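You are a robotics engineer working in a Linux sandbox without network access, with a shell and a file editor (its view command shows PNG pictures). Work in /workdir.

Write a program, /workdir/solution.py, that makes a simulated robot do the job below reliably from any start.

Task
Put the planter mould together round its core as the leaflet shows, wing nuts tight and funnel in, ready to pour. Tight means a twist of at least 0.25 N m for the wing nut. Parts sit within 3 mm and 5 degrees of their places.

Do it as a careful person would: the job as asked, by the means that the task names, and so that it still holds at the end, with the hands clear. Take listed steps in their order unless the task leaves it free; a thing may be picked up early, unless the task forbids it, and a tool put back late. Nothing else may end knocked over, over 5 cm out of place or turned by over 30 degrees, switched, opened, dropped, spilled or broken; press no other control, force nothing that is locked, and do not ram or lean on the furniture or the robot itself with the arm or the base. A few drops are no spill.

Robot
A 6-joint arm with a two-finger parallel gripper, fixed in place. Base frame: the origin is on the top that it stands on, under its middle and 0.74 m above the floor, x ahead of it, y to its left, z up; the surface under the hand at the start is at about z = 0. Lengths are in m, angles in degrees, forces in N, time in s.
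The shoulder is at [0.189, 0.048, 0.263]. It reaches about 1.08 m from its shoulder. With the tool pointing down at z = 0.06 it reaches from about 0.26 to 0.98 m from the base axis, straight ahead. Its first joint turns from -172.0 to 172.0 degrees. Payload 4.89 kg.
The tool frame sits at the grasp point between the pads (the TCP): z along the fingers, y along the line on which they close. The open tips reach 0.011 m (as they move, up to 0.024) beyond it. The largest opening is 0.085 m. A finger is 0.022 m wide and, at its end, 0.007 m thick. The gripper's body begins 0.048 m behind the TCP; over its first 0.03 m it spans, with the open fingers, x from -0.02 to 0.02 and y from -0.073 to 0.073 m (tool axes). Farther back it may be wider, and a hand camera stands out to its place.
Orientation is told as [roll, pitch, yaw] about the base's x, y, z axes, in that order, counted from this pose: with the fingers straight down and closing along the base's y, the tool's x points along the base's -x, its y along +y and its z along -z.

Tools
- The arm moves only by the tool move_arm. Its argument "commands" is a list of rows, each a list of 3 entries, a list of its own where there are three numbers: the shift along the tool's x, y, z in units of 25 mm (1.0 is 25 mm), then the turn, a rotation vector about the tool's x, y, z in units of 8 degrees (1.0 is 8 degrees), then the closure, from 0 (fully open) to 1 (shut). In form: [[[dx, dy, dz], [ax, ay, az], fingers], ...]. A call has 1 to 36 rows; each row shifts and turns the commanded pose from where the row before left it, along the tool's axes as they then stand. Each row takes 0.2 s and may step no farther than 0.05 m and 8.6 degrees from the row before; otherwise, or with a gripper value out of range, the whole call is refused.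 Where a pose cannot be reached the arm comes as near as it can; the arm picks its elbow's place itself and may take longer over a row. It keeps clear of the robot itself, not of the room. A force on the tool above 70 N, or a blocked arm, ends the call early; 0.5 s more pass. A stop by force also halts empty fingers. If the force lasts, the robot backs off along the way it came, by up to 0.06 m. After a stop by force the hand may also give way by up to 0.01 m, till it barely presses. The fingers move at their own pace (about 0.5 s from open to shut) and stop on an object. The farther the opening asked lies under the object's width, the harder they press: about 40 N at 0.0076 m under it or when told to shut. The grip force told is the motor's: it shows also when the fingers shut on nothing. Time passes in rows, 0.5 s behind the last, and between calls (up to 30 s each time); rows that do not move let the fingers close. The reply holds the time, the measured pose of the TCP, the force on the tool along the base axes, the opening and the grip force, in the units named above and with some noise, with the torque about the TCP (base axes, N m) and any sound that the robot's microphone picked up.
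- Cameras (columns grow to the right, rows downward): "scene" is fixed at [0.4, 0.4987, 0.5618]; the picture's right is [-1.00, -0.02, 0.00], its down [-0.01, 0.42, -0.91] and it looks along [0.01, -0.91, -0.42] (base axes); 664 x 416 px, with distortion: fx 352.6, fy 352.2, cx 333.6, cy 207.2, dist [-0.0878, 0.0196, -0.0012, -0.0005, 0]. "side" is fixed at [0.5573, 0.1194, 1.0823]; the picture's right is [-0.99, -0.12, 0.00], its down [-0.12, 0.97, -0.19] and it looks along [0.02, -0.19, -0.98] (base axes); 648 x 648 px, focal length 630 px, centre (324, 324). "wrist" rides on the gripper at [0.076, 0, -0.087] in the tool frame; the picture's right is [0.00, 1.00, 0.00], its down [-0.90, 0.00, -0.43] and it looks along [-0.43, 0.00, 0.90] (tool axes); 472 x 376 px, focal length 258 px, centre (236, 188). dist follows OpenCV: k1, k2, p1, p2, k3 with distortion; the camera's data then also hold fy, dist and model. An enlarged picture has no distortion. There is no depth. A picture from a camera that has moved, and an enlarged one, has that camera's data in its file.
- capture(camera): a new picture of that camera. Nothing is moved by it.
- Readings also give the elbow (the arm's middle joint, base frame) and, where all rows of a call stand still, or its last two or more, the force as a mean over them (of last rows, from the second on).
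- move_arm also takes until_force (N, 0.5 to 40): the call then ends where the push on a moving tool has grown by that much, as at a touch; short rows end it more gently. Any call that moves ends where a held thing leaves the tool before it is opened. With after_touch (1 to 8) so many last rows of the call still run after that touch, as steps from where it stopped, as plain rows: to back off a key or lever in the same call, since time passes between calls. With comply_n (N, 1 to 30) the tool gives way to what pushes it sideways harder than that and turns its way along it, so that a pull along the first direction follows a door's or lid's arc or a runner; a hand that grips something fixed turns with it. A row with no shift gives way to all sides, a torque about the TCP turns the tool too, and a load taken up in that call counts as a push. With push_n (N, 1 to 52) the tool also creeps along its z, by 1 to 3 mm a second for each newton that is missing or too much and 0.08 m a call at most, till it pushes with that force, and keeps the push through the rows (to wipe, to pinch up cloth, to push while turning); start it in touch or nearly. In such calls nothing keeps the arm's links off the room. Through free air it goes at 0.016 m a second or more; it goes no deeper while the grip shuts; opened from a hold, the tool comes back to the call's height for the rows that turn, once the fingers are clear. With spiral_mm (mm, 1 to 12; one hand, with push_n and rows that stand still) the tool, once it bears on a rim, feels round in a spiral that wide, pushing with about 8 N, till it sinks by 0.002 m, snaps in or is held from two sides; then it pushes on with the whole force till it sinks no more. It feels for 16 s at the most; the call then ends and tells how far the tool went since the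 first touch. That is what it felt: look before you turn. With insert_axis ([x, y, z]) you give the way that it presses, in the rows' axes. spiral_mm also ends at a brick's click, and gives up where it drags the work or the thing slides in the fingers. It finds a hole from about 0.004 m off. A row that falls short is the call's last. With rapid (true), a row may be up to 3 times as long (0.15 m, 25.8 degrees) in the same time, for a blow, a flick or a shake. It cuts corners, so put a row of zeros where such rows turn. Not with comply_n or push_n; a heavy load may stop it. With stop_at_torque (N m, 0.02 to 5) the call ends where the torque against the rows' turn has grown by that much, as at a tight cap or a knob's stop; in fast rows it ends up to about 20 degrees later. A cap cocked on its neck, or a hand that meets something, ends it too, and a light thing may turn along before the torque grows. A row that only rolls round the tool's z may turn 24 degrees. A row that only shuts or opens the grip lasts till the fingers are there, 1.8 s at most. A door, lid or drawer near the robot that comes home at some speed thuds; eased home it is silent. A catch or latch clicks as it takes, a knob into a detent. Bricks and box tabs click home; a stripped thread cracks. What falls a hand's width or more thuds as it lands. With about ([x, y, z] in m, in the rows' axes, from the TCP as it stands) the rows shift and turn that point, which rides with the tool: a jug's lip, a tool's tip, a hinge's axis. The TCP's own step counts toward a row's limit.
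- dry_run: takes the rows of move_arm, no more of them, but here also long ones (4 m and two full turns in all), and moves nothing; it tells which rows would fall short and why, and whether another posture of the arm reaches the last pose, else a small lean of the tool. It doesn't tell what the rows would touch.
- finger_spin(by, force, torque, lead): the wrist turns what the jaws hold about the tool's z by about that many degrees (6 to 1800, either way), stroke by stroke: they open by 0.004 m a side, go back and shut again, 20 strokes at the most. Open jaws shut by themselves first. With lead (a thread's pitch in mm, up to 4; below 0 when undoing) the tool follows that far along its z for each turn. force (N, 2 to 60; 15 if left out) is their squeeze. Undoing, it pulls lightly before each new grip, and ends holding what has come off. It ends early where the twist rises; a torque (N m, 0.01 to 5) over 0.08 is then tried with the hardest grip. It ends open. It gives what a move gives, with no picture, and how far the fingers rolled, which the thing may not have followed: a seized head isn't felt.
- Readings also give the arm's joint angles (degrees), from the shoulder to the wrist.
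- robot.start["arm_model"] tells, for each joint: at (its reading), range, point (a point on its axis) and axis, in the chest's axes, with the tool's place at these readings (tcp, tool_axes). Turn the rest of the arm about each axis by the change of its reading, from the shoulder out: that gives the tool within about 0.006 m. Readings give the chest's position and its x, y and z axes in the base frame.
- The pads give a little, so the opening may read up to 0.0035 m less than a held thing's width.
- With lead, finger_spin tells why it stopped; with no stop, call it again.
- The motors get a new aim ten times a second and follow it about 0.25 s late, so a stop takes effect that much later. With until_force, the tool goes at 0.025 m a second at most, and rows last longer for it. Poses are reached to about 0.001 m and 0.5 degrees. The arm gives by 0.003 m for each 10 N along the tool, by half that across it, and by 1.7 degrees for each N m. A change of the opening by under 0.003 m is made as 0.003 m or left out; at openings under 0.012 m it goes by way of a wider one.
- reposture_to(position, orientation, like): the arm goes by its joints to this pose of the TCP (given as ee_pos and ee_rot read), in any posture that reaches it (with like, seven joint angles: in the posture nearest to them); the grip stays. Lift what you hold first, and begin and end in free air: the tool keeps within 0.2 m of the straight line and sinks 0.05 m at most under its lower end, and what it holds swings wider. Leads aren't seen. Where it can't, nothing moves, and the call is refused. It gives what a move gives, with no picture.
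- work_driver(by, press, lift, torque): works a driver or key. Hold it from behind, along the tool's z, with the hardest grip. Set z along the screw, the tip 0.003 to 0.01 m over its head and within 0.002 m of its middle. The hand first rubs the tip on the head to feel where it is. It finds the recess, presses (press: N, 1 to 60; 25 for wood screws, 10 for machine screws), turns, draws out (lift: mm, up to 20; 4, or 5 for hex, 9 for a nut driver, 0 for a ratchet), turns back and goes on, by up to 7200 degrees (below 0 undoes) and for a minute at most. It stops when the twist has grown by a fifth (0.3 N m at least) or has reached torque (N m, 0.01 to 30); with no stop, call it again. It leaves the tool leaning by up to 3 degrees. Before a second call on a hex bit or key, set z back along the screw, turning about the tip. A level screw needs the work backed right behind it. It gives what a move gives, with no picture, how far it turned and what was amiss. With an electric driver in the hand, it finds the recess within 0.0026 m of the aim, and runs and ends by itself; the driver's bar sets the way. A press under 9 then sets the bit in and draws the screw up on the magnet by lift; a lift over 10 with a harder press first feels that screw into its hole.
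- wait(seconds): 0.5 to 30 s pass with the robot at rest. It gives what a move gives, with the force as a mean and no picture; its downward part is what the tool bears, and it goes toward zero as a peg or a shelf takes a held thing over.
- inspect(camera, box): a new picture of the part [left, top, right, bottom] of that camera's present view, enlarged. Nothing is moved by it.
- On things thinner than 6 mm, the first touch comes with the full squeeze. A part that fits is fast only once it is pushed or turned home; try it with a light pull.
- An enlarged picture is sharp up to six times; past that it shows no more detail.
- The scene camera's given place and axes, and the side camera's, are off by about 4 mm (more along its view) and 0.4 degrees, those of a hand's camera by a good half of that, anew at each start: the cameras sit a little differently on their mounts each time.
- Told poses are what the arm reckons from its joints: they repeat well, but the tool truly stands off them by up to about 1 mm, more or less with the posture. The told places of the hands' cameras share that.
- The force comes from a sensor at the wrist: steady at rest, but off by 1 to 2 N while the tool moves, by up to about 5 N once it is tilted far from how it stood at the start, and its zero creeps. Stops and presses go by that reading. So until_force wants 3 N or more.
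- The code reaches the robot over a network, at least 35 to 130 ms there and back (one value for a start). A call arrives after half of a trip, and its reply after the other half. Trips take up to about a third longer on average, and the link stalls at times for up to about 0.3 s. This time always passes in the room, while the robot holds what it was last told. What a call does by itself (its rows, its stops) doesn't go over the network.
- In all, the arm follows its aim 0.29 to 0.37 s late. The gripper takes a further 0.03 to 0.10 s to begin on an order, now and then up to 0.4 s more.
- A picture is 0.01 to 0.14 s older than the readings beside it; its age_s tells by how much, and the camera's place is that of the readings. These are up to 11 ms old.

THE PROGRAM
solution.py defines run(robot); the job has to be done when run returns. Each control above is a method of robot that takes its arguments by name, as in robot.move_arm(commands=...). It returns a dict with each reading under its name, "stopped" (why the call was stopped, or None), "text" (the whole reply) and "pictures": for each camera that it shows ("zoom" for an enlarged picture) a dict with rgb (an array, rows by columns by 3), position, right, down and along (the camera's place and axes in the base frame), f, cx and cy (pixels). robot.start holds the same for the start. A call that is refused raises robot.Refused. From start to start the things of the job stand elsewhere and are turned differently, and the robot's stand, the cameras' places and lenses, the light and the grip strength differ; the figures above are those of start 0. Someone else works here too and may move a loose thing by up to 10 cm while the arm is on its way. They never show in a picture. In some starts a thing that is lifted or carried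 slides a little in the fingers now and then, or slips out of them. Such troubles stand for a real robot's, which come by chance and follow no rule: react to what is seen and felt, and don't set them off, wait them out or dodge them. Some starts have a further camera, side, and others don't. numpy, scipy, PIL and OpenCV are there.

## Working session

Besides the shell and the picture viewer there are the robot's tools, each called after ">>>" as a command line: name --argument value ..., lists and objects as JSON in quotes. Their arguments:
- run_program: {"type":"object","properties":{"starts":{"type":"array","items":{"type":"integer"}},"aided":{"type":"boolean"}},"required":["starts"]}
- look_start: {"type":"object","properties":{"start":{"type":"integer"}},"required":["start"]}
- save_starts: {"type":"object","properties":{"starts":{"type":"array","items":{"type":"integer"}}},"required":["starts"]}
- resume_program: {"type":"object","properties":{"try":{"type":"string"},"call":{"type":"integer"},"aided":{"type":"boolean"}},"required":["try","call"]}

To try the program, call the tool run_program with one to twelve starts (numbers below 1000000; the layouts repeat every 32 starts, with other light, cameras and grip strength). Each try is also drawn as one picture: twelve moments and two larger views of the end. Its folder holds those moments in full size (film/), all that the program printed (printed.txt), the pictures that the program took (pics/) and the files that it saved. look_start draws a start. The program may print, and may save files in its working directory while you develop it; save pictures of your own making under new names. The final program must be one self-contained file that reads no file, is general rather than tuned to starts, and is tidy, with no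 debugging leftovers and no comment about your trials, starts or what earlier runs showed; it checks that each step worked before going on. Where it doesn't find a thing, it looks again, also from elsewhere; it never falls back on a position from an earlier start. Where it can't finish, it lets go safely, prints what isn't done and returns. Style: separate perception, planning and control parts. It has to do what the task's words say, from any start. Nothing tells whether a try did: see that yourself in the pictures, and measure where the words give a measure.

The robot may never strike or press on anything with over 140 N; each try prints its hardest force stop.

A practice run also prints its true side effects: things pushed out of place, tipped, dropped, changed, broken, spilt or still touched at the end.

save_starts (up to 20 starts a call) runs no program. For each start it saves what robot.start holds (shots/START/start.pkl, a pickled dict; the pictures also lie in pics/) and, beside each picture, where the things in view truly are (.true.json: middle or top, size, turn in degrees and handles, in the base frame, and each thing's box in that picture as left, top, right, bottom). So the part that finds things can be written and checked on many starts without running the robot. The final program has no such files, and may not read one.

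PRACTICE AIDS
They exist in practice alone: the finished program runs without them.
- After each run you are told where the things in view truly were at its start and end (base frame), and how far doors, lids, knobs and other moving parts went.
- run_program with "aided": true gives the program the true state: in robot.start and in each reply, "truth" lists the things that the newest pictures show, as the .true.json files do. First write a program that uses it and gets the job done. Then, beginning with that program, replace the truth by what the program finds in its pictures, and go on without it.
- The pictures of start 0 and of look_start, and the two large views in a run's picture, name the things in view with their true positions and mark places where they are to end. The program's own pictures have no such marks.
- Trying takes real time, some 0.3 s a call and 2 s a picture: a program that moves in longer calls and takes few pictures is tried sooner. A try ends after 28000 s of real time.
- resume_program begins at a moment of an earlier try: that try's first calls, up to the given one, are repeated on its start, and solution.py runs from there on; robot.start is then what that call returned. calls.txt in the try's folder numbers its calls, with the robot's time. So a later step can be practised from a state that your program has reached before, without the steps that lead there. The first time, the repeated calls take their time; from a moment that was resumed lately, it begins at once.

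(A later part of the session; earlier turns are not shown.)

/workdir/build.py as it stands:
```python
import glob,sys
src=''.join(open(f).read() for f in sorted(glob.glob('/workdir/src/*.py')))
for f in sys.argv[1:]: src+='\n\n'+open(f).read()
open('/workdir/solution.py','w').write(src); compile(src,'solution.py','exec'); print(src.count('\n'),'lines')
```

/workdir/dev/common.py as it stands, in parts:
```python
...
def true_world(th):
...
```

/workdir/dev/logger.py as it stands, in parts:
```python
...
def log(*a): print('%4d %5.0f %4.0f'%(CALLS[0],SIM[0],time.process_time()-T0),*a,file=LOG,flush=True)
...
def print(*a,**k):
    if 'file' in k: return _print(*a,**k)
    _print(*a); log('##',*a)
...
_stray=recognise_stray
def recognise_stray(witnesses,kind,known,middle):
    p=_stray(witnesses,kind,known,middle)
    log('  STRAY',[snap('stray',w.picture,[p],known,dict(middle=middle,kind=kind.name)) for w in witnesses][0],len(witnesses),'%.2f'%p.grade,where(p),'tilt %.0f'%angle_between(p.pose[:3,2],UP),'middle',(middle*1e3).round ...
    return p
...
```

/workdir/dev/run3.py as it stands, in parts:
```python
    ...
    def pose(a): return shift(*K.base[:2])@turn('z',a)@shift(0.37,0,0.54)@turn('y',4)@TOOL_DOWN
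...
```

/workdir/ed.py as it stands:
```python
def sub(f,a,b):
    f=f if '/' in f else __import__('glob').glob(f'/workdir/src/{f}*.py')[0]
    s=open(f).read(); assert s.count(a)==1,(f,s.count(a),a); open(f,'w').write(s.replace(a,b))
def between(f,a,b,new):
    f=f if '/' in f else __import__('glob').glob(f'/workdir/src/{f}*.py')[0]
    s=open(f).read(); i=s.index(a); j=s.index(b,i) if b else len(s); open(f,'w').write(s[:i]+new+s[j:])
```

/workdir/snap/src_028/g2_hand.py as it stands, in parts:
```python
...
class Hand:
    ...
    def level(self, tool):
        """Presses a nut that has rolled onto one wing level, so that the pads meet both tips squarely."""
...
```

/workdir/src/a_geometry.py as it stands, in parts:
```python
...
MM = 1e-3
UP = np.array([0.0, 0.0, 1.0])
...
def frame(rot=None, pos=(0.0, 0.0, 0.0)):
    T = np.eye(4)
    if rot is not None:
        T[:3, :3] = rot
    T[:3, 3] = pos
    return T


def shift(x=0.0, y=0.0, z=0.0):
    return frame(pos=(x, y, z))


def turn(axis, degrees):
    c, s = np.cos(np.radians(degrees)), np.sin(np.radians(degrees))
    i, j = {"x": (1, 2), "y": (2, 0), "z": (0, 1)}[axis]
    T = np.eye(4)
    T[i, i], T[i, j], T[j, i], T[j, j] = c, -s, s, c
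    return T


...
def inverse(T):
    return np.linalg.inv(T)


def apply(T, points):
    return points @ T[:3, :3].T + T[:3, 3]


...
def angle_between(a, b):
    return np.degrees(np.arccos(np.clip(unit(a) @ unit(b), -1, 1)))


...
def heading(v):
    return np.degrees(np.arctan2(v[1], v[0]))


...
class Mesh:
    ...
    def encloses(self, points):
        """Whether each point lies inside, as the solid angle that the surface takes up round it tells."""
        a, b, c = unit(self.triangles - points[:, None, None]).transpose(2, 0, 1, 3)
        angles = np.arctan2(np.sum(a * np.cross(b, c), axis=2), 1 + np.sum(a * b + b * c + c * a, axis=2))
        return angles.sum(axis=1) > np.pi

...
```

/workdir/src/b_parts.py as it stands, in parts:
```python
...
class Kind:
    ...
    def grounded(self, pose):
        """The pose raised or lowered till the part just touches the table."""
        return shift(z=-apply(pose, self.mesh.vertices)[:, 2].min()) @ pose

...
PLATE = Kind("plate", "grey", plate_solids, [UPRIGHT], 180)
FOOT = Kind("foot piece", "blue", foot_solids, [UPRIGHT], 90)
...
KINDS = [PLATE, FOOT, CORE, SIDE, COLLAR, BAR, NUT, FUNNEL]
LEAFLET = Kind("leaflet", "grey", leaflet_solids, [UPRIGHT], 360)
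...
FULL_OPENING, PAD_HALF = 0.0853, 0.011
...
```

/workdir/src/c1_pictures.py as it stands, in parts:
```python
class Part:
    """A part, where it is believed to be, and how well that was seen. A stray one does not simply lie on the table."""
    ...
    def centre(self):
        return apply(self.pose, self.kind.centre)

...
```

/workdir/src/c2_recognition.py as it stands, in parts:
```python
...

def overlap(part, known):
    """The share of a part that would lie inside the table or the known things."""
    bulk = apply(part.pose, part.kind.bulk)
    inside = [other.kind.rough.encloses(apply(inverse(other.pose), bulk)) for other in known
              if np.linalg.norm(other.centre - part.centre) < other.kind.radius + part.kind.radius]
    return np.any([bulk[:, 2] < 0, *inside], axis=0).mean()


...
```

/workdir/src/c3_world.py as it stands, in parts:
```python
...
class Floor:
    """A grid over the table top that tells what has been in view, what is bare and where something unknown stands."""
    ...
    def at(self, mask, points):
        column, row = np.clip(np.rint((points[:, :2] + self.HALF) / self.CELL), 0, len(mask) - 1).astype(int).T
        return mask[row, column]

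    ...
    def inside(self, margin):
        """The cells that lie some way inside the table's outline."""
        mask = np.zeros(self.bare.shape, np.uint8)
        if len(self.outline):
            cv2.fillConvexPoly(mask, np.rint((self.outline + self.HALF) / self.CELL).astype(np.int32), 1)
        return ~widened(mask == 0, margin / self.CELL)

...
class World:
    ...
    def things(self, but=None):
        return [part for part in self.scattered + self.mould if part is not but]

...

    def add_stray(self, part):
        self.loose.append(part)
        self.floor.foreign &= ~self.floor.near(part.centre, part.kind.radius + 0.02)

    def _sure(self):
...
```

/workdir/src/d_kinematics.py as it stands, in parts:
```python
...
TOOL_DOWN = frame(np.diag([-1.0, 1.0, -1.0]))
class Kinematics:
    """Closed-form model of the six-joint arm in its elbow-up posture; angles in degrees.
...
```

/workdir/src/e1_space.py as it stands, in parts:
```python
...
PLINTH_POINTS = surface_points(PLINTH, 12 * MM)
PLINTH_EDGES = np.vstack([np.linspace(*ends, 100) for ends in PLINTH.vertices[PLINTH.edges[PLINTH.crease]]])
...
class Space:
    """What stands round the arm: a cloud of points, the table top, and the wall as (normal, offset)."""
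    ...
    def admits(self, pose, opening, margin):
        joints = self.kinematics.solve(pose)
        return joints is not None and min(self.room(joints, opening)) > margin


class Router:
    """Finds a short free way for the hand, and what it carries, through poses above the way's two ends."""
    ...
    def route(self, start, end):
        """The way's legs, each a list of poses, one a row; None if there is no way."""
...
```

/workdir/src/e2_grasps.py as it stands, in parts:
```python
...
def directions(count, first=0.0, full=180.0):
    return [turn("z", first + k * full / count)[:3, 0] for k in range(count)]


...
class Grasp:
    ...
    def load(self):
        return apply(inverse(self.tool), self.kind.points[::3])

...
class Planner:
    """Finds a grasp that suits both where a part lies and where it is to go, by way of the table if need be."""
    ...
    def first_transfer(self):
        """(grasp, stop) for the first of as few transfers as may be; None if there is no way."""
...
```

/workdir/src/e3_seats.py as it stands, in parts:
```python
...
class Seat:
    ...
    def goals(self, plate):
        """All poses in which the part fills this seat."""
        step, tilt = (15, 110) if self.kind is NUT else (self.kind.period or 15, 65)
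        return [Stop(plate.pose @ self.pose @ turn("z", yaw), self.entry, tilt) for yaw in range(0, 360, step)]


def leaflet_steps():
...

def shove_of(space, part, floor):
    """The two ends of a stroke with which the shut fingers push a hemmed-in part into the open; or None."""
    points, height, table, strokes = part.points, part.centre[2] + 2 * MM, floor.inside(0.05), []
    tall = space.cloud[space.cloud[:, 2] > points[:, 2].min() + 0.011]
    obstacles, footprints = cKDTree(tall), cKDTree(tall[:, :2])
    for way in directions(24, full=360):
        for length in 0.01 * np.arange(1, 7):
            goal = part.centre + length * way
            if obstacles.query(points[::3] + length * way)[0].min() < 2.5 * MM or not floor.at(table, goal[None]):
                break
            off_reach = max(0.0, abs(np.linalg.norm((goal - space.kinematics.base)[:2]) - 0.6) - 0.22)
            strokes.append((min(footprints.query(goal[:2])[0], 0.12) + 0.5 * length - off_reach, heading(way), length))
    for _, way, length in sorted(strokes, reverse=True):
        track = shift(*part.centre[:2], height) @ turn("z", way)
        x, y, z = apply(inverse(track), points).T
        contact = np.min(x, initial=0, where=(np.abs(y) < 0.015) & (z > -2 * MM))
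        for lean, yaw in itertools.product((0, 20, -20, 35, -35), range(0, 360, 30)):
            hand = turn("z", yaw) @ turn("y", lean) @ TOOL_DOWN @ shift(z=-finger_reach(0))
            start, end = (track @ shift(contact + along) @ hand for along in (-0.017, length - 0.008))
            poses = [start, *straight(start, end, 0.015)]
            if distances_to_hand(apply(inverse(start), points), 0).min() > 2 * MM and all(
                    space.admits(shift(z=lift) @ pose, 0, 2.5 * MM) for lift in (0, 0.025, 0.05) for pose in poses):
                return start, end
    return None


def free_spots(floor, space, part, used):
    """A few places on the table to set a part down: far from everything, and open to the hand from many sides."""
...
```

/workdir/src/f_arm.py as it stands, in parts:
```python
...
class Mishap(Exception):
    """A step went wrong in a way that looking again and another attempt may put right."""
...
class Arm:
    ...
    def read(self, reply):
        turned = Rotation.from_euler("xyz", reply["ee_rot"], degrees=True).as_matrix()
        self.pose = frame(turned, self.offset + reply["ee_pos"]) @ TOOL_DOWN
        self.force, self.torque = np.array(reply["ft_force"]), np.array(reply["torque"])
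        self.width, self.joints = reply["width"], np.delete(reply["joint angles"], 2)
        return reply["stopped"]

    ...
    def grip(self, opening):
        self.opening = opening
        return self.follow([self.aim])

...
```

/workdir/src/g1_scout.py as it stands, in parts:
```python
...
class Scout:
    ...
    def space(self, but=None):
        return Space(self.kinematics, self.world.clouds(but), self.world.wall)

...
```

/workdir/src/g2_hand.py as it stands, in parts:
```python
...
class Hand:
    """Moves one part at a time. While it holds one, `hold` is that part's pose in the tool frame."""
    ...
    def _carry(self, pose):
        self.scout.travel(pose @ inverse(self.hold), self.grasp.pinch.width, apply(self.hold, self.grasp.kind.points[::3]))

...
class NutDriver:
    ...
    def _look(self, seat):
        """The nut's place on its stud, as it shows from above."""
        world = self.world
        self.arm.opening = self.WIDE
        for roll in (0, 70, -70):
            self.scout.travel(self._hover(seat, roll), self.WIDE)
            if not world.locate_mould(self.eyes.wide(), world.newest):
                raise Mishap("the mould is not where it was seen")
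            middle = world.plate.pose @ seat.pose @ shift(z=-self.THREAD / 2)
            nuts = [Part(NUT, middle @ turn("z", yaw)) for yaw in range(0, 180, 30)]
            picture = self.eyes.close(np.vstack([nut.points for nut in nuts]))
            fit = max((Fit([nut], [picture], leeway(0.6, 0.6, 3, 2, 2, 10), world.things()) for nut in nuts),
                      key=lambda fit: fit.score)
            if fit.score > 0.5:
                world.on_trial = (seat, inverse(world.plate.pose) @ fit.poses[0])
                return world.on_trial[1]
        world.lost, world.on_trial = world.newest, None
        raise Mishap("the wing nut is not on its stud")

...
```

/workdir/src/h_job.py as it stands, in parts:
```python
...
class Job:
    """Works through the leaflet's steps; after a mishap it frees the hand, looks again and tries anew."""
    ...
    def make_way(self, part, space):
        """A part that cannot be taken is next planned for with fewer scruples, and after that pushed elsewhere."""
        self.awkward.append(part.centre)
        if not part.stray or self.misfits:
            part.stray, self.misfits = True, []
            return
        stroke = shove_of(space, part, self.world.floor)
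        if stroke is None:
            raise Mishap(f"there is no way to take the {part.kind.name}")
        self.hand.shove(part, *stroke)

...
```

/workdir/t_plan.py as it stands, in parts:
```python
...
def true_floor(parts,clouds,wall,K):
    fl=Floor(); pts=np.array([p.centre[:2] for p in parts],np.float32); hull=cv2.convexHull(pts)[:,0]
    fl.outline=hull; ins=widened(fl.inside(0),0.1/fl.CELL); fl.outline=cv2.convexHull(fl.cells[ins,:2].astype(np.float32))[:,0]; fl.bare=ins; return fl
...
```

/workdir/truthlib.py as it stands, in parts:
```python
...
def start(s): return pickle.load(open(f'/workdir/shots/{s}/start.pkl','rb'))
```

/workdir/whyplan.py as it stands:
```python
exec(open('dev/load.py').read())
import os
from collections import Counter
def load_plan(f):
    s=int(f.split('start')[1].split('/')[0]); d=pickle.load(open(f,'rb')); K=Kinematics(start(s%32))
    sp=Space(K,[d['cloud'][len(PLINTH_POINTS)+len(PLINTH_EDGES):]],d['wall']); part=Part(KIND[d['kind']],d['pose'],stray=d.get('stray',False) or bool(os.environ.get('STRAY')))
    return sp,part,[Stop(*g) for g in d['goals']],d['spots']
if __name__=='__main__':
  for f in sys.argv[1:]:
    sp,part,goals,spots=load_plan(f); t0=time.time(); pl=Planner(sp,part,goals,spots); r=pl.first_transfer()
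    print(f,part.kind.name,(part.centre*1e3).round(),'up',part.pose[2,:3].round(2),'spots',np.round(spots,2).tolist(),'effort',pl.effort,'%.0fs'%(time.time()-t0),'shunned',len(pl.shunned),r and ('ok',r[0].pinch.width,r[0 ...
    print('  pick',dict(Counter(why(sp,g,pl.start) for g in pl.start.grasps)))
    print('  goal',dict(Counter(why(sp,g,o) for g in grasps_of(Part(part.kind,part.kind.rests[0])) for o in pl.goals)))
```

View /workdir/v.png

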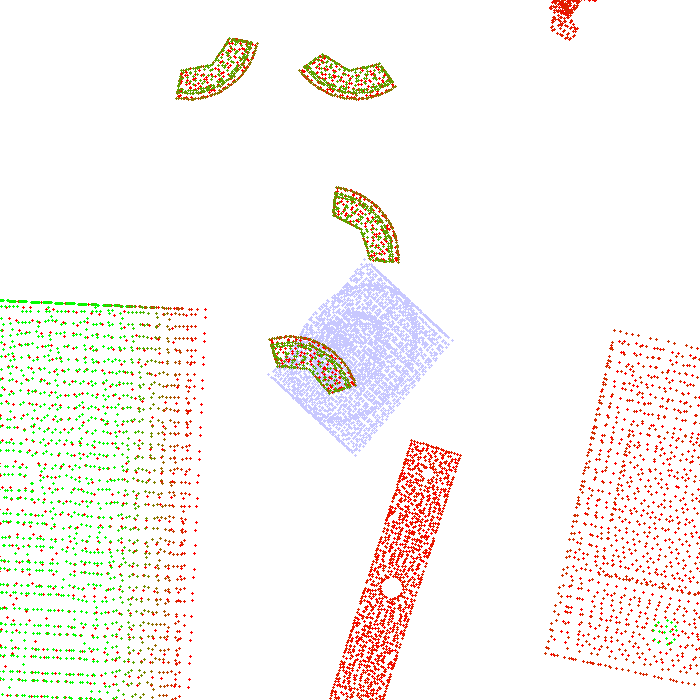

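```bash
cd /workdir && cat > t_inv2.py <<'E'
import sys; A=sys.argv[1:]; sys.argv=['x','99']
exec(open('t_plan.py').read().split('for s in (map')[0])
for s in map(int,A[2:]):
    K=Kinematics(start(s)); parts,clouds,wall=true_world(things(s)); fl=true_floor(parts,clouds,wall,K)
    plate=[p for p in parts if p.kind is PLATE][0]; kind=KINDS[int(A[0])]; seat=[t for t in leaflet_steps() if t.kind is kind][0]
    sp=Space(K,clouds+[p.points for p in parts if p.kind is not kind],wall); home=[p for p in parts if p.kind is kind][0].centre
    spots=free_spots(fl,sp,Part(kind,shift(*home)),[])
    for spot in spots[:2]:
        out=[];t0=time.time()
        for yaw in range(0,360,30):
            part=Part(kind,kind.grounded(shift(*spot)@turn('z',yaw+heading(np.r_[spot,0]-K.base))@turn('x',float(A[1]))),stray=True)
            r=Planner(sp,part,seat.goals(plate),spots).first_transfer()
            out.append('-' if r is None else '%.0f>%.0f'%tuple(angle_between((x.pose@r[0].tool)[:3,2],-UP) for x in (part,r[1]))+'/%.0f'%angle_between(r[1].pose[:3,2],UP))
        print(s,'r%.2f'%np.linalg.norm(spot-K.base[:2]),' '.join(out),'%.0fs'%(time.time()-t0),flush=True)
E
python3 t_inv2.py 1 155.7 16 0 5 & python3 t_inv2.py 5 90 16 0; wait
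```

```text
16 r0.54 0>40/50 0>40/50 0>40/50 0>40/50 0>40/50 0>40/50 0>40/50 0>40/50 0>40/50 0>40/50 0>40/50 0>40/50 3s
16 r0.55 0>40/50 0>40/50 0>40/50 0>40/50 0>40/50 0>40/50 0>40/50 0>40/50 0>40/50 0>40/50 0>40/50 0>40/50 2s
0 r0.38 0>40/50 0>40/50 0>40/50 0>40/50 0>40/50 0>40/50 0>40/50 0>40/50 0>40/50 0>40/50 0>40/50 0>40/50 3s
16 r0.59 66>55/35 66>55/35 - - 66>56/35 66>55/35 66>55/35 66>55/35 - - 66>55/35 - 15s
16 r0.44 66>55/35 66>55/35 66>55/35 66>55/35 66>55/35 66>55/35 - - - - 66>55/35 66>55/35 26s
0 r0.68 66>55/35 66>55/35 - - - 66>55/35 66>55/35 66>55/35 - - - 67>56/35 5s
0 r0.52 67>56/35 66>55/35 66>55/35 66>55/35 66>55/35 66>55/35 66>55/35 66>55/35 - - - 66>55/35 6s
```

```bash
cd /workdir && python3 - <<'E'
from ed import *
between('e3','def shove_of','    for _, way, length in sorted','''def shove_of(space, part, floor, fixed, aside):
    """The two ends of a stroke with which the shut fingers push a hemmed-in part into the open; or None.

    The part may brush loose things if it has to, but not the fixed ones. A stroke aside of its middle also turns it.
    """
    points, height, table, strokes = part.points, part.centre[2] + 2 * MM, floor.inside(0.05), []
    clouds = space.cloud, np.vstack([PLINTH_POINTS, PLINTH_EDGES, *(thing.points for thing in fixed)])
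    anything, immovable = (cKDTree(cloud[cloud[:, 2] > points[:, 2].min() + 0.011]) for cloud in clouds)
    footprints = cKDTree(anything.data[:, :2])
    for way in directions(24, full=360):
        brushing = 0.0
        for length in 0.01 * np.arange(1, 7):
            goal, pushed = part.centre + length * way, points[::3] + length * way
            if immovable.query(pushed)[0].min() < 2.5 * MM or not floor.at(table, goal[None]):
                break
            brushing += 0.03 * (anything.query(pushed)[0].min() < 2.5 * MM)
            off_reach = max(0.0, abs(np.linalg.norm((goal - space.kinematics.base)[:2]) - 0.6) - 0.22)
            strokes.append((min(footprints.query(goal[:2])[0], 0.12) + 0.5 * length - off_reach - brushing, heading(way), length))
''')
sub('e3','''@ turn("z", way)
        x, y, z''','''@ turn("z", way) @ shift(y=aside)
        x, y, z''')
sub('h_','''        stroke = shove_of(space, part, self.world.floor)
''','''        fixed = [thing for thing in world.things() if thing not in world.loose]
        stroke = shove_of(space, part, world.floor, fixed, 0.45 * part.kind.radius * (len(self.awkward) % 2))
''')
sub('h_','''        self.awkward.append(part.centre)
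''','''        world = self.world
        self.awkward.append(part.centre)
''')
sub('c3','''    def add_stray(self, part):
        self.loose.append(part)
''','''    def add_stray(self, part):
        """Whatever was thought to be where the part now lies has been knocked away."""
        self.loose = [other for other in self.loose if overlap(other, [part]) < 0.05] + [part]
''')
E
python3 build.py dev/logger.py
cat > t.py <<'E'
import sys; sys.argv=sys.argv[:1]
exec(open('t_why2.py').read().split("for f in F")[0])
f='runs/028_start1072/'
sp,part,goals,spots=load_plan(f+'plan043.pkl'); part.stray=True
d=pickle.load(open(f+'o043_stray.pkl','rb')); KIND['leaflet']=LEAFLET
others=[Part(KIND[n],p) for n,p in d['others']]
print([(o.kind.name,round(overlap(o,[part]),2)) for o in others])
fl=Floor(); fl.outline=np.array([[-1,-1],[1,-1],[1,1],[-1,1]],float)
fixed=[o for o in others if o.kind in (PLATE,LEAFLET)]
for keep in (1,0):
  sp=Space(sp.kinematics,[o.points for o in others if keep or overlap(o,[part])<0.05],sp.wall)
  r=Planner(sp,part,goals,spots).first_transfer(); print('plan',r and ((part.pose@r[0].tool)[:3,2:].T))
  for aside in (0,0.032):
    t0=time.time(); st=shove_of(sp,part,fl,fixed,aside); print(keep,aside,st and ((st[0][:3,3]*1e3).round(),((st[1]-st[0])[:3,3]*1e3).round(),'tilt %.0f'%angle_between(st[0][:3,2],-UP)),'%.0fs'%(time.time()-t0))
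E
python3 t.py; grep -n "" runs/028_start1072/calls.txt | sed -n 86,94p
```

```text
2527 lines
[('leaflet', np.float64(0.0)), ('clamp bar', np.float64(0.09)), ('side piece', np.float64(0.0)), ('side piece', np.float64(0.0)), ('core', np.float64(0.02)), ('side piece', np.float64(0.18)), ('wing nut', np.float64(0.0)), ('wing nut', np.float64(0.0)), ('side piece', np.float64(0.0)), ('collar', np.float64(0.08)), ('funnel', np.float64(0.01)), ('plate', np.float64(0.04))]
plan None
1 0 (array([ 11., 649.,  54.]), array([13., 13.,  0.]), 'tilt 20') 1s
1 0.032 (array([ 17., 649.,  56.]), array([ 5., 18.,  0.]), 'tilt 0') 1s
plan None
0 0 (array([ 47., 764.,  56.]), array([ 18., -67.,   0.]), 'tilt 0') 1s
0 0.032 (array([112., 757.,  56.]), array([-18., -67.,   0.]), 'tilt 0') 1s
86:86 121.4 s move_arm
87:87 122.9 s move_arm
88:88 125.3 s move_arm
89:89 127.4 s move_arm
90:90 128.7 s move_arm
91:91 128.8 s capture
92:92 129.0 s inspect
93:93 133.3 s move_arm
94:94 133.3 s inspect
```

```bash
cd /workdir && python3 - <<'E'
from ed import *
between('c2','def overlap(part, known):','def recognise_stray','''def overlap(part, known, table=0.0):
    """The share of a part that would lie inside the known things or below the table's level."""
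    bulk = apply(part.pose, part.kind.bulk)
    inside = [other.kind.rough.encloses(apply(inverse(other.pose), bulk)) for other in known
              if np.linalg.norm(other.centre - part.centre) < other.kind.radius + part.kind.radius]
    return np.any([bulk[:, 2] < table, *inside], axis=0).mean()


''')
sub('c3','overlap(other, [part]) < 0.05]','overlap(other, [part], table=-np.inf) < 0.05]')
E
python3 build.py dev/logger.py; sed -i 's/overlap(o,\[part\])/overlap(o,[part],-9)/g' t.py; python3 t.py
```

```text
2527 lines
[('leaflet', np.float64(0.0)), ('clamp bar', np.float64(0.0)), ('side piece', np.float64(0.0)), ('side piece', np.float64(0.0)), ('core', np.float64(0.0)), ('side piece', np.float64(0.18)), ('wing nut', np.float64(0.0)), ('wing nut', np.float64(0.0)), ('side piece', np.float64(0.0)), ('collar', np.float64(0.0)), ('funnel', np.float64(0.0)), ('plate', np.float64(0.0))]
plan None
1 0 (array([ 11., 649.,  54.]), array([13., 13.,  0.]), 'tilt 20') 1s
1 0.032 (array([ 17., 649.,  56.]), array([ 5., 18.,  0.]), 'tilt 0') 1s
plan None
0 0 (array([113., 751.,  56.]), array([-35., -35.,   0.]), 'tilt 0') 1s
0 0.032 (array([125., 743.,  56.]), array([-34., -60.,   0.]), 'tilt 0') 1s
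```

```bash
cd /workdir && cat > dev/flipper.py <<'E'
import os,re
RNG=np.random.default_rng(); TOSSED=[0]; FOCUS=[FOOT]; TOSSES=2
_insert=Hand.insert
def truth_of(arm,kind):
    t=arm.robot.capture(camera='wrist').get('truth') or []
    return [x for x in t if x['name'].endswith(kind.name)]
def insert(s,seat,place):
    if seat.kind not in FOCUS or TOSSED[0]>=TOSSES: return _insert(s,seat,place)
    TOSSED[0]+=1
    for _ in range(200):
        a,b=s.part.centre,s.world.plate.centre; at=a+(b-a)*RNG.uniform(0.2,1)+RNG.normal(0,0.04,3); at[2]=RNG.uniform(0.13,0.2)
        tool=frame(pos=at)@turn('z',RNG.uniform(0,360))@turn('y',RNG.uniform(85,110))@turn('z',RNG.choice([0,180]))@TOOL_DOWN
        if s.world.floor.at(s.world.floor.inside(0.15),at[None])[0] and Router(s.scout.space(),s.grasp.pinch.width,apply(s.hold,seat.kind.points[::3])).route(s.arm.aim,tool) if s.scout.space().admits(tool,FULL_OPENING,0.02) else False: break
    s._carry(tool@s.hold)
    s.arm.grip(FULL_OPENING); s.arm.grip(0)
    log('DROPPED',seat.kind.name,[(tuple(int(v) for v in (np.array(t['centre'])*1e3).round()),t.get('tilt')) for t in truth_of(s.arm,seat.kind)],'plate',(s.world.plate.centre*1e3).round())
    raise Mishap(f"the {seat.kind.name} slipped out of the fingers")
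Hand.insert=insert
_steps=leaflet_steps
def leaflet_steps(): 
    S=_steps(); return S[:max(i for i,t in enumerate(S) if t.kind in FOCUS)+1]
Job.ATTEMPTS=24
_p=_print
def print(*a,**k):
    if 'file' in k: return _p(*a,**k)
    log('##',*a)
    if not str(a[0]).startswith('Trying'): _p(*a)
E
python3 build.py dev/logger.py dev/flipper.py; cat ev.sh
```

```text
2556 lines
#!/bin/bash
# ev.sh RUN start...: the events of tries
r=$1; shift
for s in "$@"; do echo "=== $s"; grep -E "DROPPED|##|STRAY|plan NONE|NO ROUTE|SHOVE|LEVEL|Traceback" runs/${r}_start$s/log.txt | sed -E 's/^ *([0-9]+) +[0-9]+ +[0-9]+/\1/; s/Trying again: //; s/ +/ /g; s/ plate \[.*//; s/ middle.*//; s/stopped on the way: stopped in row [0-9]+: the held thing left.*/REAL SLIP/' | grep -v "slipped out of the fingers\|is assembled" | cut -c1-125 | awk '{k=$2 $3 $4 $5 $6 $7 $8; if (seen[k]++<3) print}' | head -${N:-22}; done
```

>>> run_program --starts '[48,32,35,38,40,42,43,45,46,47,49,50]' --aided true

```text
start 48: the program ran to its end; ended at 386 s after 162 calls; force stops 0; side effects: none; picture: runs/030_start48/film.png
truly, at the start (base frame, m): clamping plate middle [0.294, 0.592, 0.067], turned -102.0 degrees; foot piece middle [0.072, 0.358, 0.017], turned -92.0 degrees; core middle [0.304, 0.389, 0.03], turned 80.0 degrees; side piece middle [-0.024, 0.885, 0.033], turned -101.0 degrees; side piece middle [0.042, 0.697, 0.033], turned 18.0 degrees; side piece middle [0.079, 0.79, 0.033], turned -5.0 degrees; side piece middle [0.066, 0.888, 0.033], turned -143.0 degrees; collar middle [-0.02, 0.224, 0.017], turned 13.0 degrees; clamp bar middle [0.095, 0.543, 0.007], turned -108.0 degrees; sprue funnel middle [0.193, 0.36, 0.024], turned 50.0 degrees; wing nut middle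 [0.218, 0.938, 0.008], turned 57.0 degrees; wing nut middle [0.407, 0.869, 0.008], turned 47.0 degrees; leaflet middle [-0.133, 0.525, 0.133], turned 88.0 degrees; funnel rest middle [0.09, 0.215, 0.012], turned 90.0 degrees
truly, at the end (base frame, m): clamping plate middle [0.294, 0.592, 0.067], turned -102.0 degrees; foot piece middle [0.185, 0.595, 0.017], turned 61.0 degrees; core middle [0.304, 0.389, 0.03], turned 80.0 degrees; side piece middle [-0.024, 0.885, 0.033], turned -101.0 degrees; side piece middle [0.042, 0.697, 0.033], turned 18.0 degrees; side piece middle [0.079, 0.79, 0.033], turned -5.0 degrees; side piece middle [0.066, 0.888, 0.033], turned -143.0 degrees; collar middle [-0.02, 0.224, 0.017], turned 13.0 degrees; clamp bar middle [0.095, 0.543, 0.007], turned -107.0 degrees; sprue funnel middle [0.193, 0.36, 0.024], turned 50.0 degrees; wing nut middle [0.218, 0.938, 0.008], turned 57.0 degrees; wing nut middle [0.407, 0.869, 0.008], turned 47.0 degrees
Stopped: too many attempts failed. Not in place: foot piece.

start 32: the program ran to its end; ended at 334 s after 179 calls; force stops 0; side effects: none; picture: runs/030_start32/film.png
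truly, at the start (base frame, m): clamping plate middle [0.614, -0.204, 0.066], turned 82.0 degrees; foot piece middle [0.791, -0.193, 0.017], turned -179.0 degrees; core middle [0.866, -0.092, 0.03], turned -7.0 degrees; side piece middle [0.342, -0.252, 0.033], turned 16.0 degrees; side piece middle [0.211, -0.025, 0.033], turned 162.0 degrees; side piece middle [0.448, -0.378, 0.033], turned 126.0 degrees; side piece middle [0.426, 0.017, 0.033], turned 2.0 degrees; collar middle [0.789, -0.344, 0.017], turned -177.0 degrees; clamp bar middle [0.218, -0.342, 0.007], turned 57.0 degrees; sprue funnel middle [0.911, -0.227, 0.024], turned 151.0 degrees; wing nut middle [0.484, -0.116, 0.008], turned -96.0 degrees; wing nut middle [0.429, -0.289, 0.008], turned -22.0 degrees
truly, at the end (base frame, m): clamping plate middle [0.614, -0.204, 0.066], turned 82.0 degrees; foot piece middle [0.615, -0.204, 0.034], turned -98.0 degrees; core middle [0.866, -0.092, 0.03], turned -7.0 degrees; side piece middle [0.342, -0.252, 0.033], turned 16.0 degrees; side piece middle [0.211, -0.025, 0.033], turned 162.0 degrees; side piece middle [0.448, -0.378, 0.033], turned 126.0 degrees; side piece middle [0.426, 0.017, 0.033], turned 2.0 degrees; collar middle [0.789, -0.344, 0.017], turned -177.0 degrees; clamp bar middle [0.218, -0.342, 0.007], turned 57.0 degrees; sprue funnel middle [0.911, -0.227, 0.024], turned 151.0 degrees; wing nut middle [0.484, -0.116, 0.008], turned -96.0 degrees; wing nut middle [0.429, -0.289, 0.008], turned -22.0 degrees
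The mould is assembled, the wing nuts are tight and the funnel is in.

start 35: the program ran to its end; ended at 679 s after 340 calls; force stops 0; side effects: pm holder was pushed out of place; picture: runs/030_start35/film.png
truly, at the start (base frame, m): clamping plate middle [0.452, -0.27, 0.066], turned 56.0 degrees; foot piece middle [0.324, -0.145, 0.017], turned -53.0 degrees; core middle [0.315, 0.143, 0.03], turned 139.0 degrees; side piece middle [0.753, -0.328, 0.033], turned -15.0 degrees; side piece middle [0.629, -0.537, 0.033], turned 81.0 degrees; side piece middle [0.67, -0.385, 0.033], turned 36.0 degrees; side piece middle [0.922, -0.341, 0.033], turned 163.0 degrees; collar middle [0.408, -0.042, 0.017], turned -118.0 degrees; clamp bar middle [0.612, -0.16, 0.007], turned -28.0 degrees; sprue funnel middle [0.465, 0.128, 0.024], turned 174.0 degrees; wing nut middle [0.649, -0.62, 0.008], turned 85.0 degrees; wing nut middle [0.845, -0.439, 0.008], turned 87.0 degrees
truly, at the end (base frame, m): clamping plate middle [0.452, -0.27, 0.066], turned 56.0 degrees; foot piece middle [0.452, -0.269, 0.034], turned 146.0 degrees; core middle [0.315, 0.143, 0.03], turned 139.0 degrees; side piece middle [0.753, -0.328, 0.033], turned -15.0 degrees; side piece middle [0.629, -0.537, 0.033], turned 81.0 degrees; side piece middle [0.67, -0.385, 0.033], turned 36.0 degrees; side piece middle [0.922, -0.341, 0.033], turned 163.0 degrees; collar middle [0.414, -0.046, 0.017], turned -119.0 degrees; clamp bar middle [0.612, -0.16, 0.007], turned -28.0 degrees; sprue funnel middle [0.522, 0.169, 0.017], turned 160.0 degrees; wing nut middle [0.649, -0.62, 0.008], turned 85.0 degrees; wing nut middle [0.845, -0.439, 0.008], turned 87.0 degrees
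The mould is assembled, the wing nuts are tight and the funnel is in.

start 38: the program ran to its end; ended at 0 s after 1 calls; force stops 0; side effects: none; picture: runs/030_start38/film.png
truly, at the start (base frame, m): clamping plate middle [0.203, -0.567, 0.066], turned -91.0 degrees; foot piece middle [0.159, -0.286, 0.017], turned -51.0 degrees; core middle [0.373, -0.281, 0.03], turned 175.0 degrees; side piece middle [0.509, -0.731, 0.033], turned 19.0 degrees; side piece middle [-0.014, -0.814, 0.033], turned -6.0 degrees; side piece middle [0.224, -0.789, 0.033], turned -108.0 degrees; side piece middle [0.131, -0.84, 0.033], turned -50.0 degrees; collar middle [0.359, -0.375, 0.017], turned 98.0 degrees; clamp bar middle [0.379, -0.821, 0.007], turned -104.0 degrees; sprue funnel middle [0.314, -0.127, 0.017], turned 128.0 degrees; wing nut middle [0.129, -0.765, 0.008], turned 113.0 degrees; wing nut middle [0.048, -0.642, 0.008], turned -164.0 degrees
truly, at the end (base frame, m): clamping plate middle [0.203, -0.567, 0.066], turned -91.0 degrees; foot piece middle [0.159, -0.286, 0.017], turned -51.0 degrees; core middle [0.373, -0.281, 0.03], turned 175.0 degrees; side piece middle [0.509, -0.731, 0.033], turned 19.0 degrees; side piece middle [-0.014, -0.814, 0.033], turned -6.0 degrees; side piece middle [0.224, -0.789, 0.033], turned -108.0 degrees; side piece middle [0.131, -0.84, 0.033], turned -50.0 degrees; collar middle [0.359, -0.375, 0.017], turned 98.0 degrees; clamp bar middle [0.379, -0.821, 0.007], turned -104.0 degrees; sprue funnel middle [0.314, -0.127, 0.017], turned 128.0 degrees; wing nut middle [0.129, -0.765, 0.008], turned 113.0 degrees; wing nut middle [0.048, -0.642, 0.008], turned -164.0 degrees
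Stopped: too many attempts failed. Not in place: foot piece.

start 40: the program ran to its end; ended at 759 s after 374 calls; force stops 0; side effects: none; picture: runs/030_start40/film.png
truly, at the start (base frame, m): clamping plate middle [0.54, -0.313, 0.066], turned 37.0 degrees; foot piece middle [0.297, -0.232, 0.017], turned 62.0 degrees; core middle [0.407, 0.142, 0.03], turned 162.0 degrees; side piece middle [0.669, -0.46, 0.033], turned -123.0 degrees; side piece middle [0.918, -0.416, 0.033], turned 145.0 degrees; side piece middle [0.765, -0.362, 0.033], turned 51.0 degrees; side piece middle [0.57, -0.597, 0.033], turned 81.0 degrees; collar middle [0.452, -0.143, 0.017], turned -30.0 degrees; clamp bar middle [0.699, -0.22, 0.007], turned -46.0 degrees; sprue funnel middle [0.482, -0.013, 0.024], turned 139.0 degrees; wing nut middle [0.708, -0.552, 0.008], turned -89.0 degrees; wing nut middle [0.684, -0.334, 0.008], turned -138.0 degrees; funnel rest middle [0.371, 0.067, 0.012], turned -45.0 degrees; leaflet middle [0.809, -0.05, 0.133], turned -45.0 degrees
truly, at the end (base frame, m): clamping plate middle [0.54, -0.313, 0.066], turned 37.0 degrees; foot piece middle [0.54, -0.313, 0.034], turned -142.0 degrees; core middle [0.407, 0.142, 0.03], turned 162.0 degrees; side piece middle [0.669, -0.46, 0.033], turned -123.0 degrees; side piece middle [0.918, -0.416, 0.033], turned 145.0 degrees; side piece middle [0.765, -0.362, 0.033], turned 51.0 degrees; side piece middle [0.57, -0.597, 0.033], turned 81.0 degrees; collar middle [0.452, -0.143, 0.017], turned -30.0 degrees; clamp bar middle [0.699, -0.22, 0.007], turned -46.0 degrees; sprue funnel middle [0.482, -0.013, 0.024], turned 139.0 degrees; wing nut middle [0.708, -0.552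, 0.008], turned -89.0 degrees; wing nut middle [0.684, -0.334, 0.008], turned -138.0 degrees
The mould is assembled, the wing nuts are tight and the funnel is in.

start 42: the program ran to its end; ended at 321 s after 171 calls; force stops 0; side effects: none; picture: runs/030_start42/film.png
truly, at the start (base frame, m): clamping plate middle [0.356, -0.338, 0.066], turned -132.0 degrees; foot piece middle [0.245, -0.202, 0.017], turned -49.0 degrees; core middle [0.184, -0.093, 0.03], turned 105.0 degrees; side piece middle [0.744, -0.576, 0.033], turned -90.0 degrees; side piece middle [0.429, -0.472, 0.033], turned 122.0 degrees; side piece middle [0.524, -0.42, 0.033], turned 45.0 degrees; side piece middle [0.692, -0.502, 0.033], turned 86.0 degrees; collar middle [0.394, -0.053, 0.017], turned -33.0 degrees; clamp bar middle [0.563, -0.197, 0.007], turned -60.0 degrees; sprue funnel middle [0.388, 0.103, 0.024], turned -83.0 degrees; wing nut middle [0.859, -0.378, 0.008], turned 151.0 degrees; wing nut middle [0.652, -0.4, 0.008], turned -86.0 degrees
truly, at the end (base frame, m): clamping plate middle [0.356, -0.338, 0.066], turned -132.0 degrees; foot piece middle [0.338, -0.22, 0.033], turned -144.0 degrees; core middle [0.184, -0.093, 0.03], turned 105.0 degrees; side piece middle [0.744, -0.576, 0.033], turned -90.0 degrees; side piece middle [0.429, -0.472, 0.033], turned 122.0 degrees; side piece middle [0.524, -0.42, 0.033], turned 45.0 degrees; side piece middle [0.692, -0.502, 0.033], turned 86.0 degrees; collar middle [0.394, -0.053, 0.017], turned -33.0 degrees; clamp bar middle [0.563, -0.197, 0.007], turned -60.0 degrees; sprue funnel middle [0.388, 0.103, 0.024], turned -83.0 degrees; wing nut middle [0.859, -0.378, 0.008], turned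 151.0 degrees; wing nut middle [0.652, -0.4, 0.008], turned -86.0 degrees
Stopped: too many attempts failed. Not in place: foot piece.

start 43: the program ran to its end; ended at 606 s after 293 calls; force stops 0; side effects: none; picture: runs/030_start43/film.png
truly, at the start (base frame, m): clamping plate middle [0.543, -0.133, 0.066], turned 106.0 degrees; foot piece middle [0.733, -0.162, 0.017], turned 165.0 degrees; core middle [0.839, -0.137, 0.03], turned -77.0 degrees; side piece middle [0.137, -0.267, 0.033], turned -70.0 degrees; side piece middle [0.193, -0.439, 0.033], turned -87.0 degrees; side piece middle [0.34, -0.24, 0.033], turned -13.0 degrees; side piece middle [0.387, -0.05, 0.033], turned 179.0 degrees; collar middle [0.736, -0.34, 0.017], turned 179.0 degrees; clamp bar middle [0.489, -0.337, 0.007], turned 23.0 degrees; sprue funnel middle [0.953, -0.28, 0.024], turned 14.0 degrees; wing nut middle [0.252, -0.007, 0.008], turned -17.0 degrees; wing nut middle [0.322, -0.375, 0.008], turned -62.0 degrees; leaflet middle [0.54, -0.572, 0.133], turned -178.0 degrees; funnel rest middle [0.835, -0.36, 0.012], turned 180.0 degrees
truly, at the end (base frame, m): clamping plate middle [0.543, -0.133, 0.066], turned 106.0 degrees; foot piece middle [0.544, -0.133, 0.034], turned 16.0 degrees; core middle [0.839, -0.137, 0.03], turned -77.0 degrees; side piece middle [0.137, -0.267, 0.033], turned -70.0 degrees; side piece middle [0.193, -0.439, 0.033], turned -87.0 degrees; side piece middle [0.34, -0.24, 0.033], turned -13.0 degrees; side piece middle [0.387, -0.05, 0.033], turned 179.0 degrees; collar middle [0.736, -0.34, 0.017], turned 179.0 degrees; clamp bar middle [0.489, -0.337, 0.007], turned 23.0 degrees; sprue funnel middle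 [0.953, -0.28, 0.024], turned 14.0 degrees; wing nut middle [0.252, -0.007, 0.008], turned -17.0 degrees; wing nut middle [0.322, -0.375, 0.008], turned -62.0 degrees
The mould is assembled, the wing nuts are tight and the funnel is in.

start 45: the program ran to its end; ended at 248 s after 127 calls; force stops 0; side effects: none; picture: runs/030_start45/film.png
truly, at the start (base frame, m): clamping plate middle [0.471, -0.34, 0.066], turned -88.0 degrees; foot piece middle [0.403, -0.094, 0.017], turned -64.0 degrees; core middle [0.234, -0.037, 0.03], turned 138.0 degrees; side piece middle [0.678, -0.545, 0.033], turned 126.0 degrees; side piece middle [0.527, -0.54, 0.033], turned 33.0 degrees; side piece middle [0.724, -0.387, 0.033], turned 87.0 degrees; side piece middle [0.766, -0.223, 0.033], turned 14.0 degrees; collar middle [0.521, -0.001, 0.017], turned -132.0 degrees; clamp bar middle [0.618, -0.159, 0.007], turned -51.0 degrees; sprue funnel middle [0.481, 0.122, 0.024], turned 112.0 degrees; wing nut middle [0.688, -0.283, 0.008], turned 12.0 degrees; wing nut middle [0.938, -0.394, 0.008], turned -89.0 degrees; leaflet middle [0.755, 0.003, 0.133], turned -46.0 degrees; funnel rest middle [0.371, 0.067, 0.012], turned -45.0 degrees
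truly, at the end (base frame, m): clamping plate middle [0.471, -0.34, 0.066], turned -88.0 degrees; foot piece middle [0.47, -0.34, 0.034], turned -88.0 degrees; core middle [0.234, -0.037, 0.03], turned 138.0 degrees; side piece middle [0.678, -0.545, 0.033], turned 126.0 degrees; side piece middle [0.527, -0.54, 0.033], turned 33.0 degrees; side piece middle [0.724, -0.387, 0.033], turned 87.0 degrees; side piece middle [0.766, -0.223, 0.033], turned 14.0 degrees; collar middle [0.521, 0.001, 0.017], turned -131.0 degrees; clamp bar middle [0.624, -0.154, 0.007], turned -55.0 degrees; sprue funnel middle [0.481, 0.122, 0.024], turned 112.0 degrees; wing nut middle [0.688, -0.283, 0.008], turned 12.0 degrees; wing nut middle [0.938, -0.394, 0.008], turned -89.0 degrees
The mould is assembled, the wing nuts are tight and the funnel is in.

start 46: the program ran to its end; ended at 304 s after 165 calls; force stops 0; side effects: none; picture: runs/030_start46/film.png
truly, at the start (base frame, m): clamping plate middle [0.491, -0.205, 0.066], turned -4.0 degrees; foot piece middle [0.36, -0.049, 0.017], turned -39.0 degrees; core middle [0.218, -0.037, 0.03], turned 146.0 degrees; side piece middle [0.813, -0.311, 0.033], turned 43.0 degrees; side piece middle [0.601, -0.501, 0.033], turned -137.0 degrees; side piece middle [0.687, -0.29, 0.033], turned 49.0 degrees; side piece middle [0.637, -0.373, 0.033], turned -161.0 degrees; collar middle [0.454, 0.068, 0.017], turned 118.0 degrees; clamp bar middle [0.675, -0.13, 0.007], turned -58.0 degrees; sprue funnel middle [0.426, 0.271, 0.024], turned 143.0 degrees; wing nut middle [0.765, -0.367, 0.008], turned 34.0 degrees; wing nut middle [0.854, -0.102, 0.008], turned -172.0 degrees
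truly, at the end (base frame, m): clamping plate middle [0.491, -0.205, 0.066], turned -4.0 degrees; foot piece middle [0.492, -0.205, 0.034], turned -94.0 degrees; core middle [0.218, -0.037, 0.03], turned 146.0 degrees; side piece middle [0.813, -0.311, 0.033], turned 43.0 degrees; side piece middle [0.601, -0.501, 0.033], turned -137.0 degrees; side piece middle [0.687, -0.29, 0.033], turned 49.0 degrees; side piece middle [0.637, -0.373, 0.033], turned -161.0 degrees; collar middle [0.456, 0.07, 0.017], turned 119.0 degrees; clamp bar middle [0.675, -0.13, 0.007], turned -58.0 degrees; sprue funnel middle [0.426, 0.271, 0.024], turned 143.0 degrees; wing nut middle [0.765, -0.367, 0.008], turned 34.0 degrees; wing nut middle [0.854, -0.102, 0.008], turned -172.0 degrees
The mould is assembled, the wing nuts are tight and the funnel is in.

start 47: the program ran to its end; ended at 480 s after 238 calls; force stops 0; side effects: none; picture: runs/030_start47/film.png
truly, at the start (base frame, m): clamping plate middle [0.534, -0.201, 0.066], turned -179.0 degrees; foot piece middle [0.781, -0.104, 0.017], turned -19.0 degrees; core middle [0.831, -0.444, 0.03], turned 116.0 degrees; side piece middle [0.316, -0.137, 0.033], turned 116.0 degrees; side piece middle [0.261, -0.222, 0.033], turned 144.0 degrees; side piece middle [0.285, -0.322, 0.033], turned -165.0 degrees; side piece middle [0.36, -0.359, 0.033], turned -115.0 degrees; collar middle [0.73, -0.278, 0.017], turned 172.0 degrees; clamp bar middle [0.558, -0.319, 0.007], turned -179.0 degrees; sprue funnel middle [0.984, -0.207, 0.024], turned 69.0 degrees; wing nut middle [0.438, -0.064, 0.008], turned -22.0 degrees; wing nut middle [0.202, -0.43, 0.008], turned 99.0 degrees; plaster planter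 middle [0.13, -0.55, 0.026], turned 180.0 degrees; plaster planter middle [0.04, -0.55, 0.026], turned -165.0 degrees; leaflet middle [0.521, -0.528, 0.133], turned -176.0 degrees
truly, at the end (base frame, m): clamping plate middle [0.534, -0.201, 0.066], turned -179.0 degrees; foot piece middle [0.533, -0.201, 0.034], turned 1.0 degrees; core middle [0.831, -0.444, 0.03], turned 116.0 degrees; side piece middle [0.316, -0.137, 0.033], turned 116.0 degrees; side piece middle [0.261, -0.222, 0.033], turned 144.0 degrees; side piece middle [0.285, -0.322, 0.033], turned -165.0 degrees; side piece middle [0.36, -0.359, 0.033], turned -115.0 degrees; collar middle [0.73, -0.278, 0.017], turned 172.0 degrees; clamp bar middle [0.558, -0.319, 0.007], turned -179.0 degrees; sprue funnel middle [0.984, -0.207, 0.024], turned 69.0 degrees; wing nut middle [0.438, -0.064, 0.008], turned -22.0 degrees; wing nut middle [0.202, -0.43, 0.008], turned 99.0 degrees
The mould is assembled, the wing nuts are tight and the funnel is in.

start 49: the program ran to its end; ended at 379 s after 186 calls; force stops 0; side effects: none; picture: runs/030_start49/film.png
truly, at the start (base frame, m): clamping plate middle [0.554, -0.235, 0.066], turned -173.0 degrees; foot piece middle [0.783, -0.082, 0.017], turned -177.0 degrees; core middle [0.74, -0.219, 0.03], turned 50.0 degrees; side piece middle [0.287, -0.253, 0.033], turned 143.0 degrees; side piece middle [0.351, -0.365, 0.033], turned -50.0 degrees; side piece middle [0.19, -0.197, 0.033], turned -160.0 degrees; side piece middle [0.161, -0.385, 0.033], turned -78.0 degrees; collar middle [0.775, -0.323, 0.017], turned -161.0 degrees; clamp bar middle [0.544, -0.367, 0.007], turned -7.0 degrees; sprue funnel middle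 [0.838, -0.198, 0.024], turned -44.0 degrees; wing nut middle [0.513, -0.089, 0.008], turned 163.0 degrees; wing nut middle [0.379, -0.027, 0.008], turned -74.0 degrees
truly, at the end (base frame, m): clamping plate middle [0.554, -0.235, 0.066], turned -173.0 degrees; foot piece middle [0.601, 0.155, 0.016], turned 46.0 degrees; core middle [0.74, -0.219, 0.03], turned 50.0 degrees; side piece middle [0.287, -0.253, 0.033], turned 143.0 degrees; side piece middle [0.351, -0.365, 0.033], turned -50.0 degrees; side piece middle [0.19, -0.197, 0.033], turned -160.0 degrees; side piece middle [0.161, -0.385, 0.033], turned -78.0 degrees; collar middle [0.775, -0.323, 0.017], turned -161.0 degrees; clamp bar middle [0.544, -0.367, 0.007], turned -7.0 degrees; sprue funnel middle [0.838, -0.198, 0.024], turned -44.0 degrees; wing nut middle [0.513, -0.089, 0.008], turned 163.0 degrees; wing nut middle [0.379, -0.027, 0.008], turned -74.0 degrees
Stopped: too many attempts failed. Not in place: foot piece.

start 50: the program ran to its end; ended at 473 s after 271 calls; force stops 0; side effects: none; picture: runs/030_start50/film.png
truly, at the start (base frame, m): clamping plate middle [0.191, -0.434, 0.066], turned 133.0 degrees; foot piece middle [0.186, -0.194, 0.017], turned -84.0 degrees; core middle [0.339, -0.017, 0.03], turned -37.0 degrees; side piece middle [0.496, -0.735, 0.033], turned -91.0 degrees; side piece middle [0.273, -0.684, 0.033], turned -73.0 degrees; side piece middle [0.335, -0.767, 0.033], turned -63.0 degrees; side piece middle [0.193, -0.621, 0.033], turned 151.0 degrees; collar middle [0.388, -0.215, 0.017], turned -96.0 degrees; clamp bar middle [0.357, -0.485, 0.007], turned 88.0 degrees; sprue funnel middle [0.471, -0.064,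 0.024], turned 145.0 degrees; wing nut middle [0.178, -0.685, 0.008], turned 19.0 degrees; wing nut middle [0.419, -0.609, 0.008], turned -86.0 degrees; leaflet middle [0.578, -0.428, 0.133], turned -90.0 degrees; funnel rest middle [0.36, -0.115, 0.012], turned -90.0 degrees
truly, at the end (base frame, m): clamping plate middle [0.191, -0.434, 0.066], turned 133.0 degrees; foot piece middle [-0.071, -0.4, 0.016], turned -105.0 degrees; core middle [0.339, -0.017, 0.03], turned -37.0 degrees; side piece middle [0.496, -0.735, 0.033], turned -91.0 degrees; side piece middle [0.273, -0.684, 0.033], turned -73.0 degrees; side piece middle [0.335, -0.767, 0.033], turned -63.0 degrees; side piece middle [0.188, -0.626, 0.033], turned 162.0 degrees; collar middle [0.388, -0.215, 0.017], turned -96.0 degrees; clamp bar middle [0.357, -0.485, 0.007], turned 88.0 degrees; sprue funnel middle [0.471, -0.064, 0.024], turned 145.0 degrees; wing nut middle [0.178, -0.685, 0.008], turned 19.0 degrees; wing nut middle [0.419, -0.609, 0.008], turned -86.0 degrees
Stopped: too many attempts failed. Not in place: foot piece.
```

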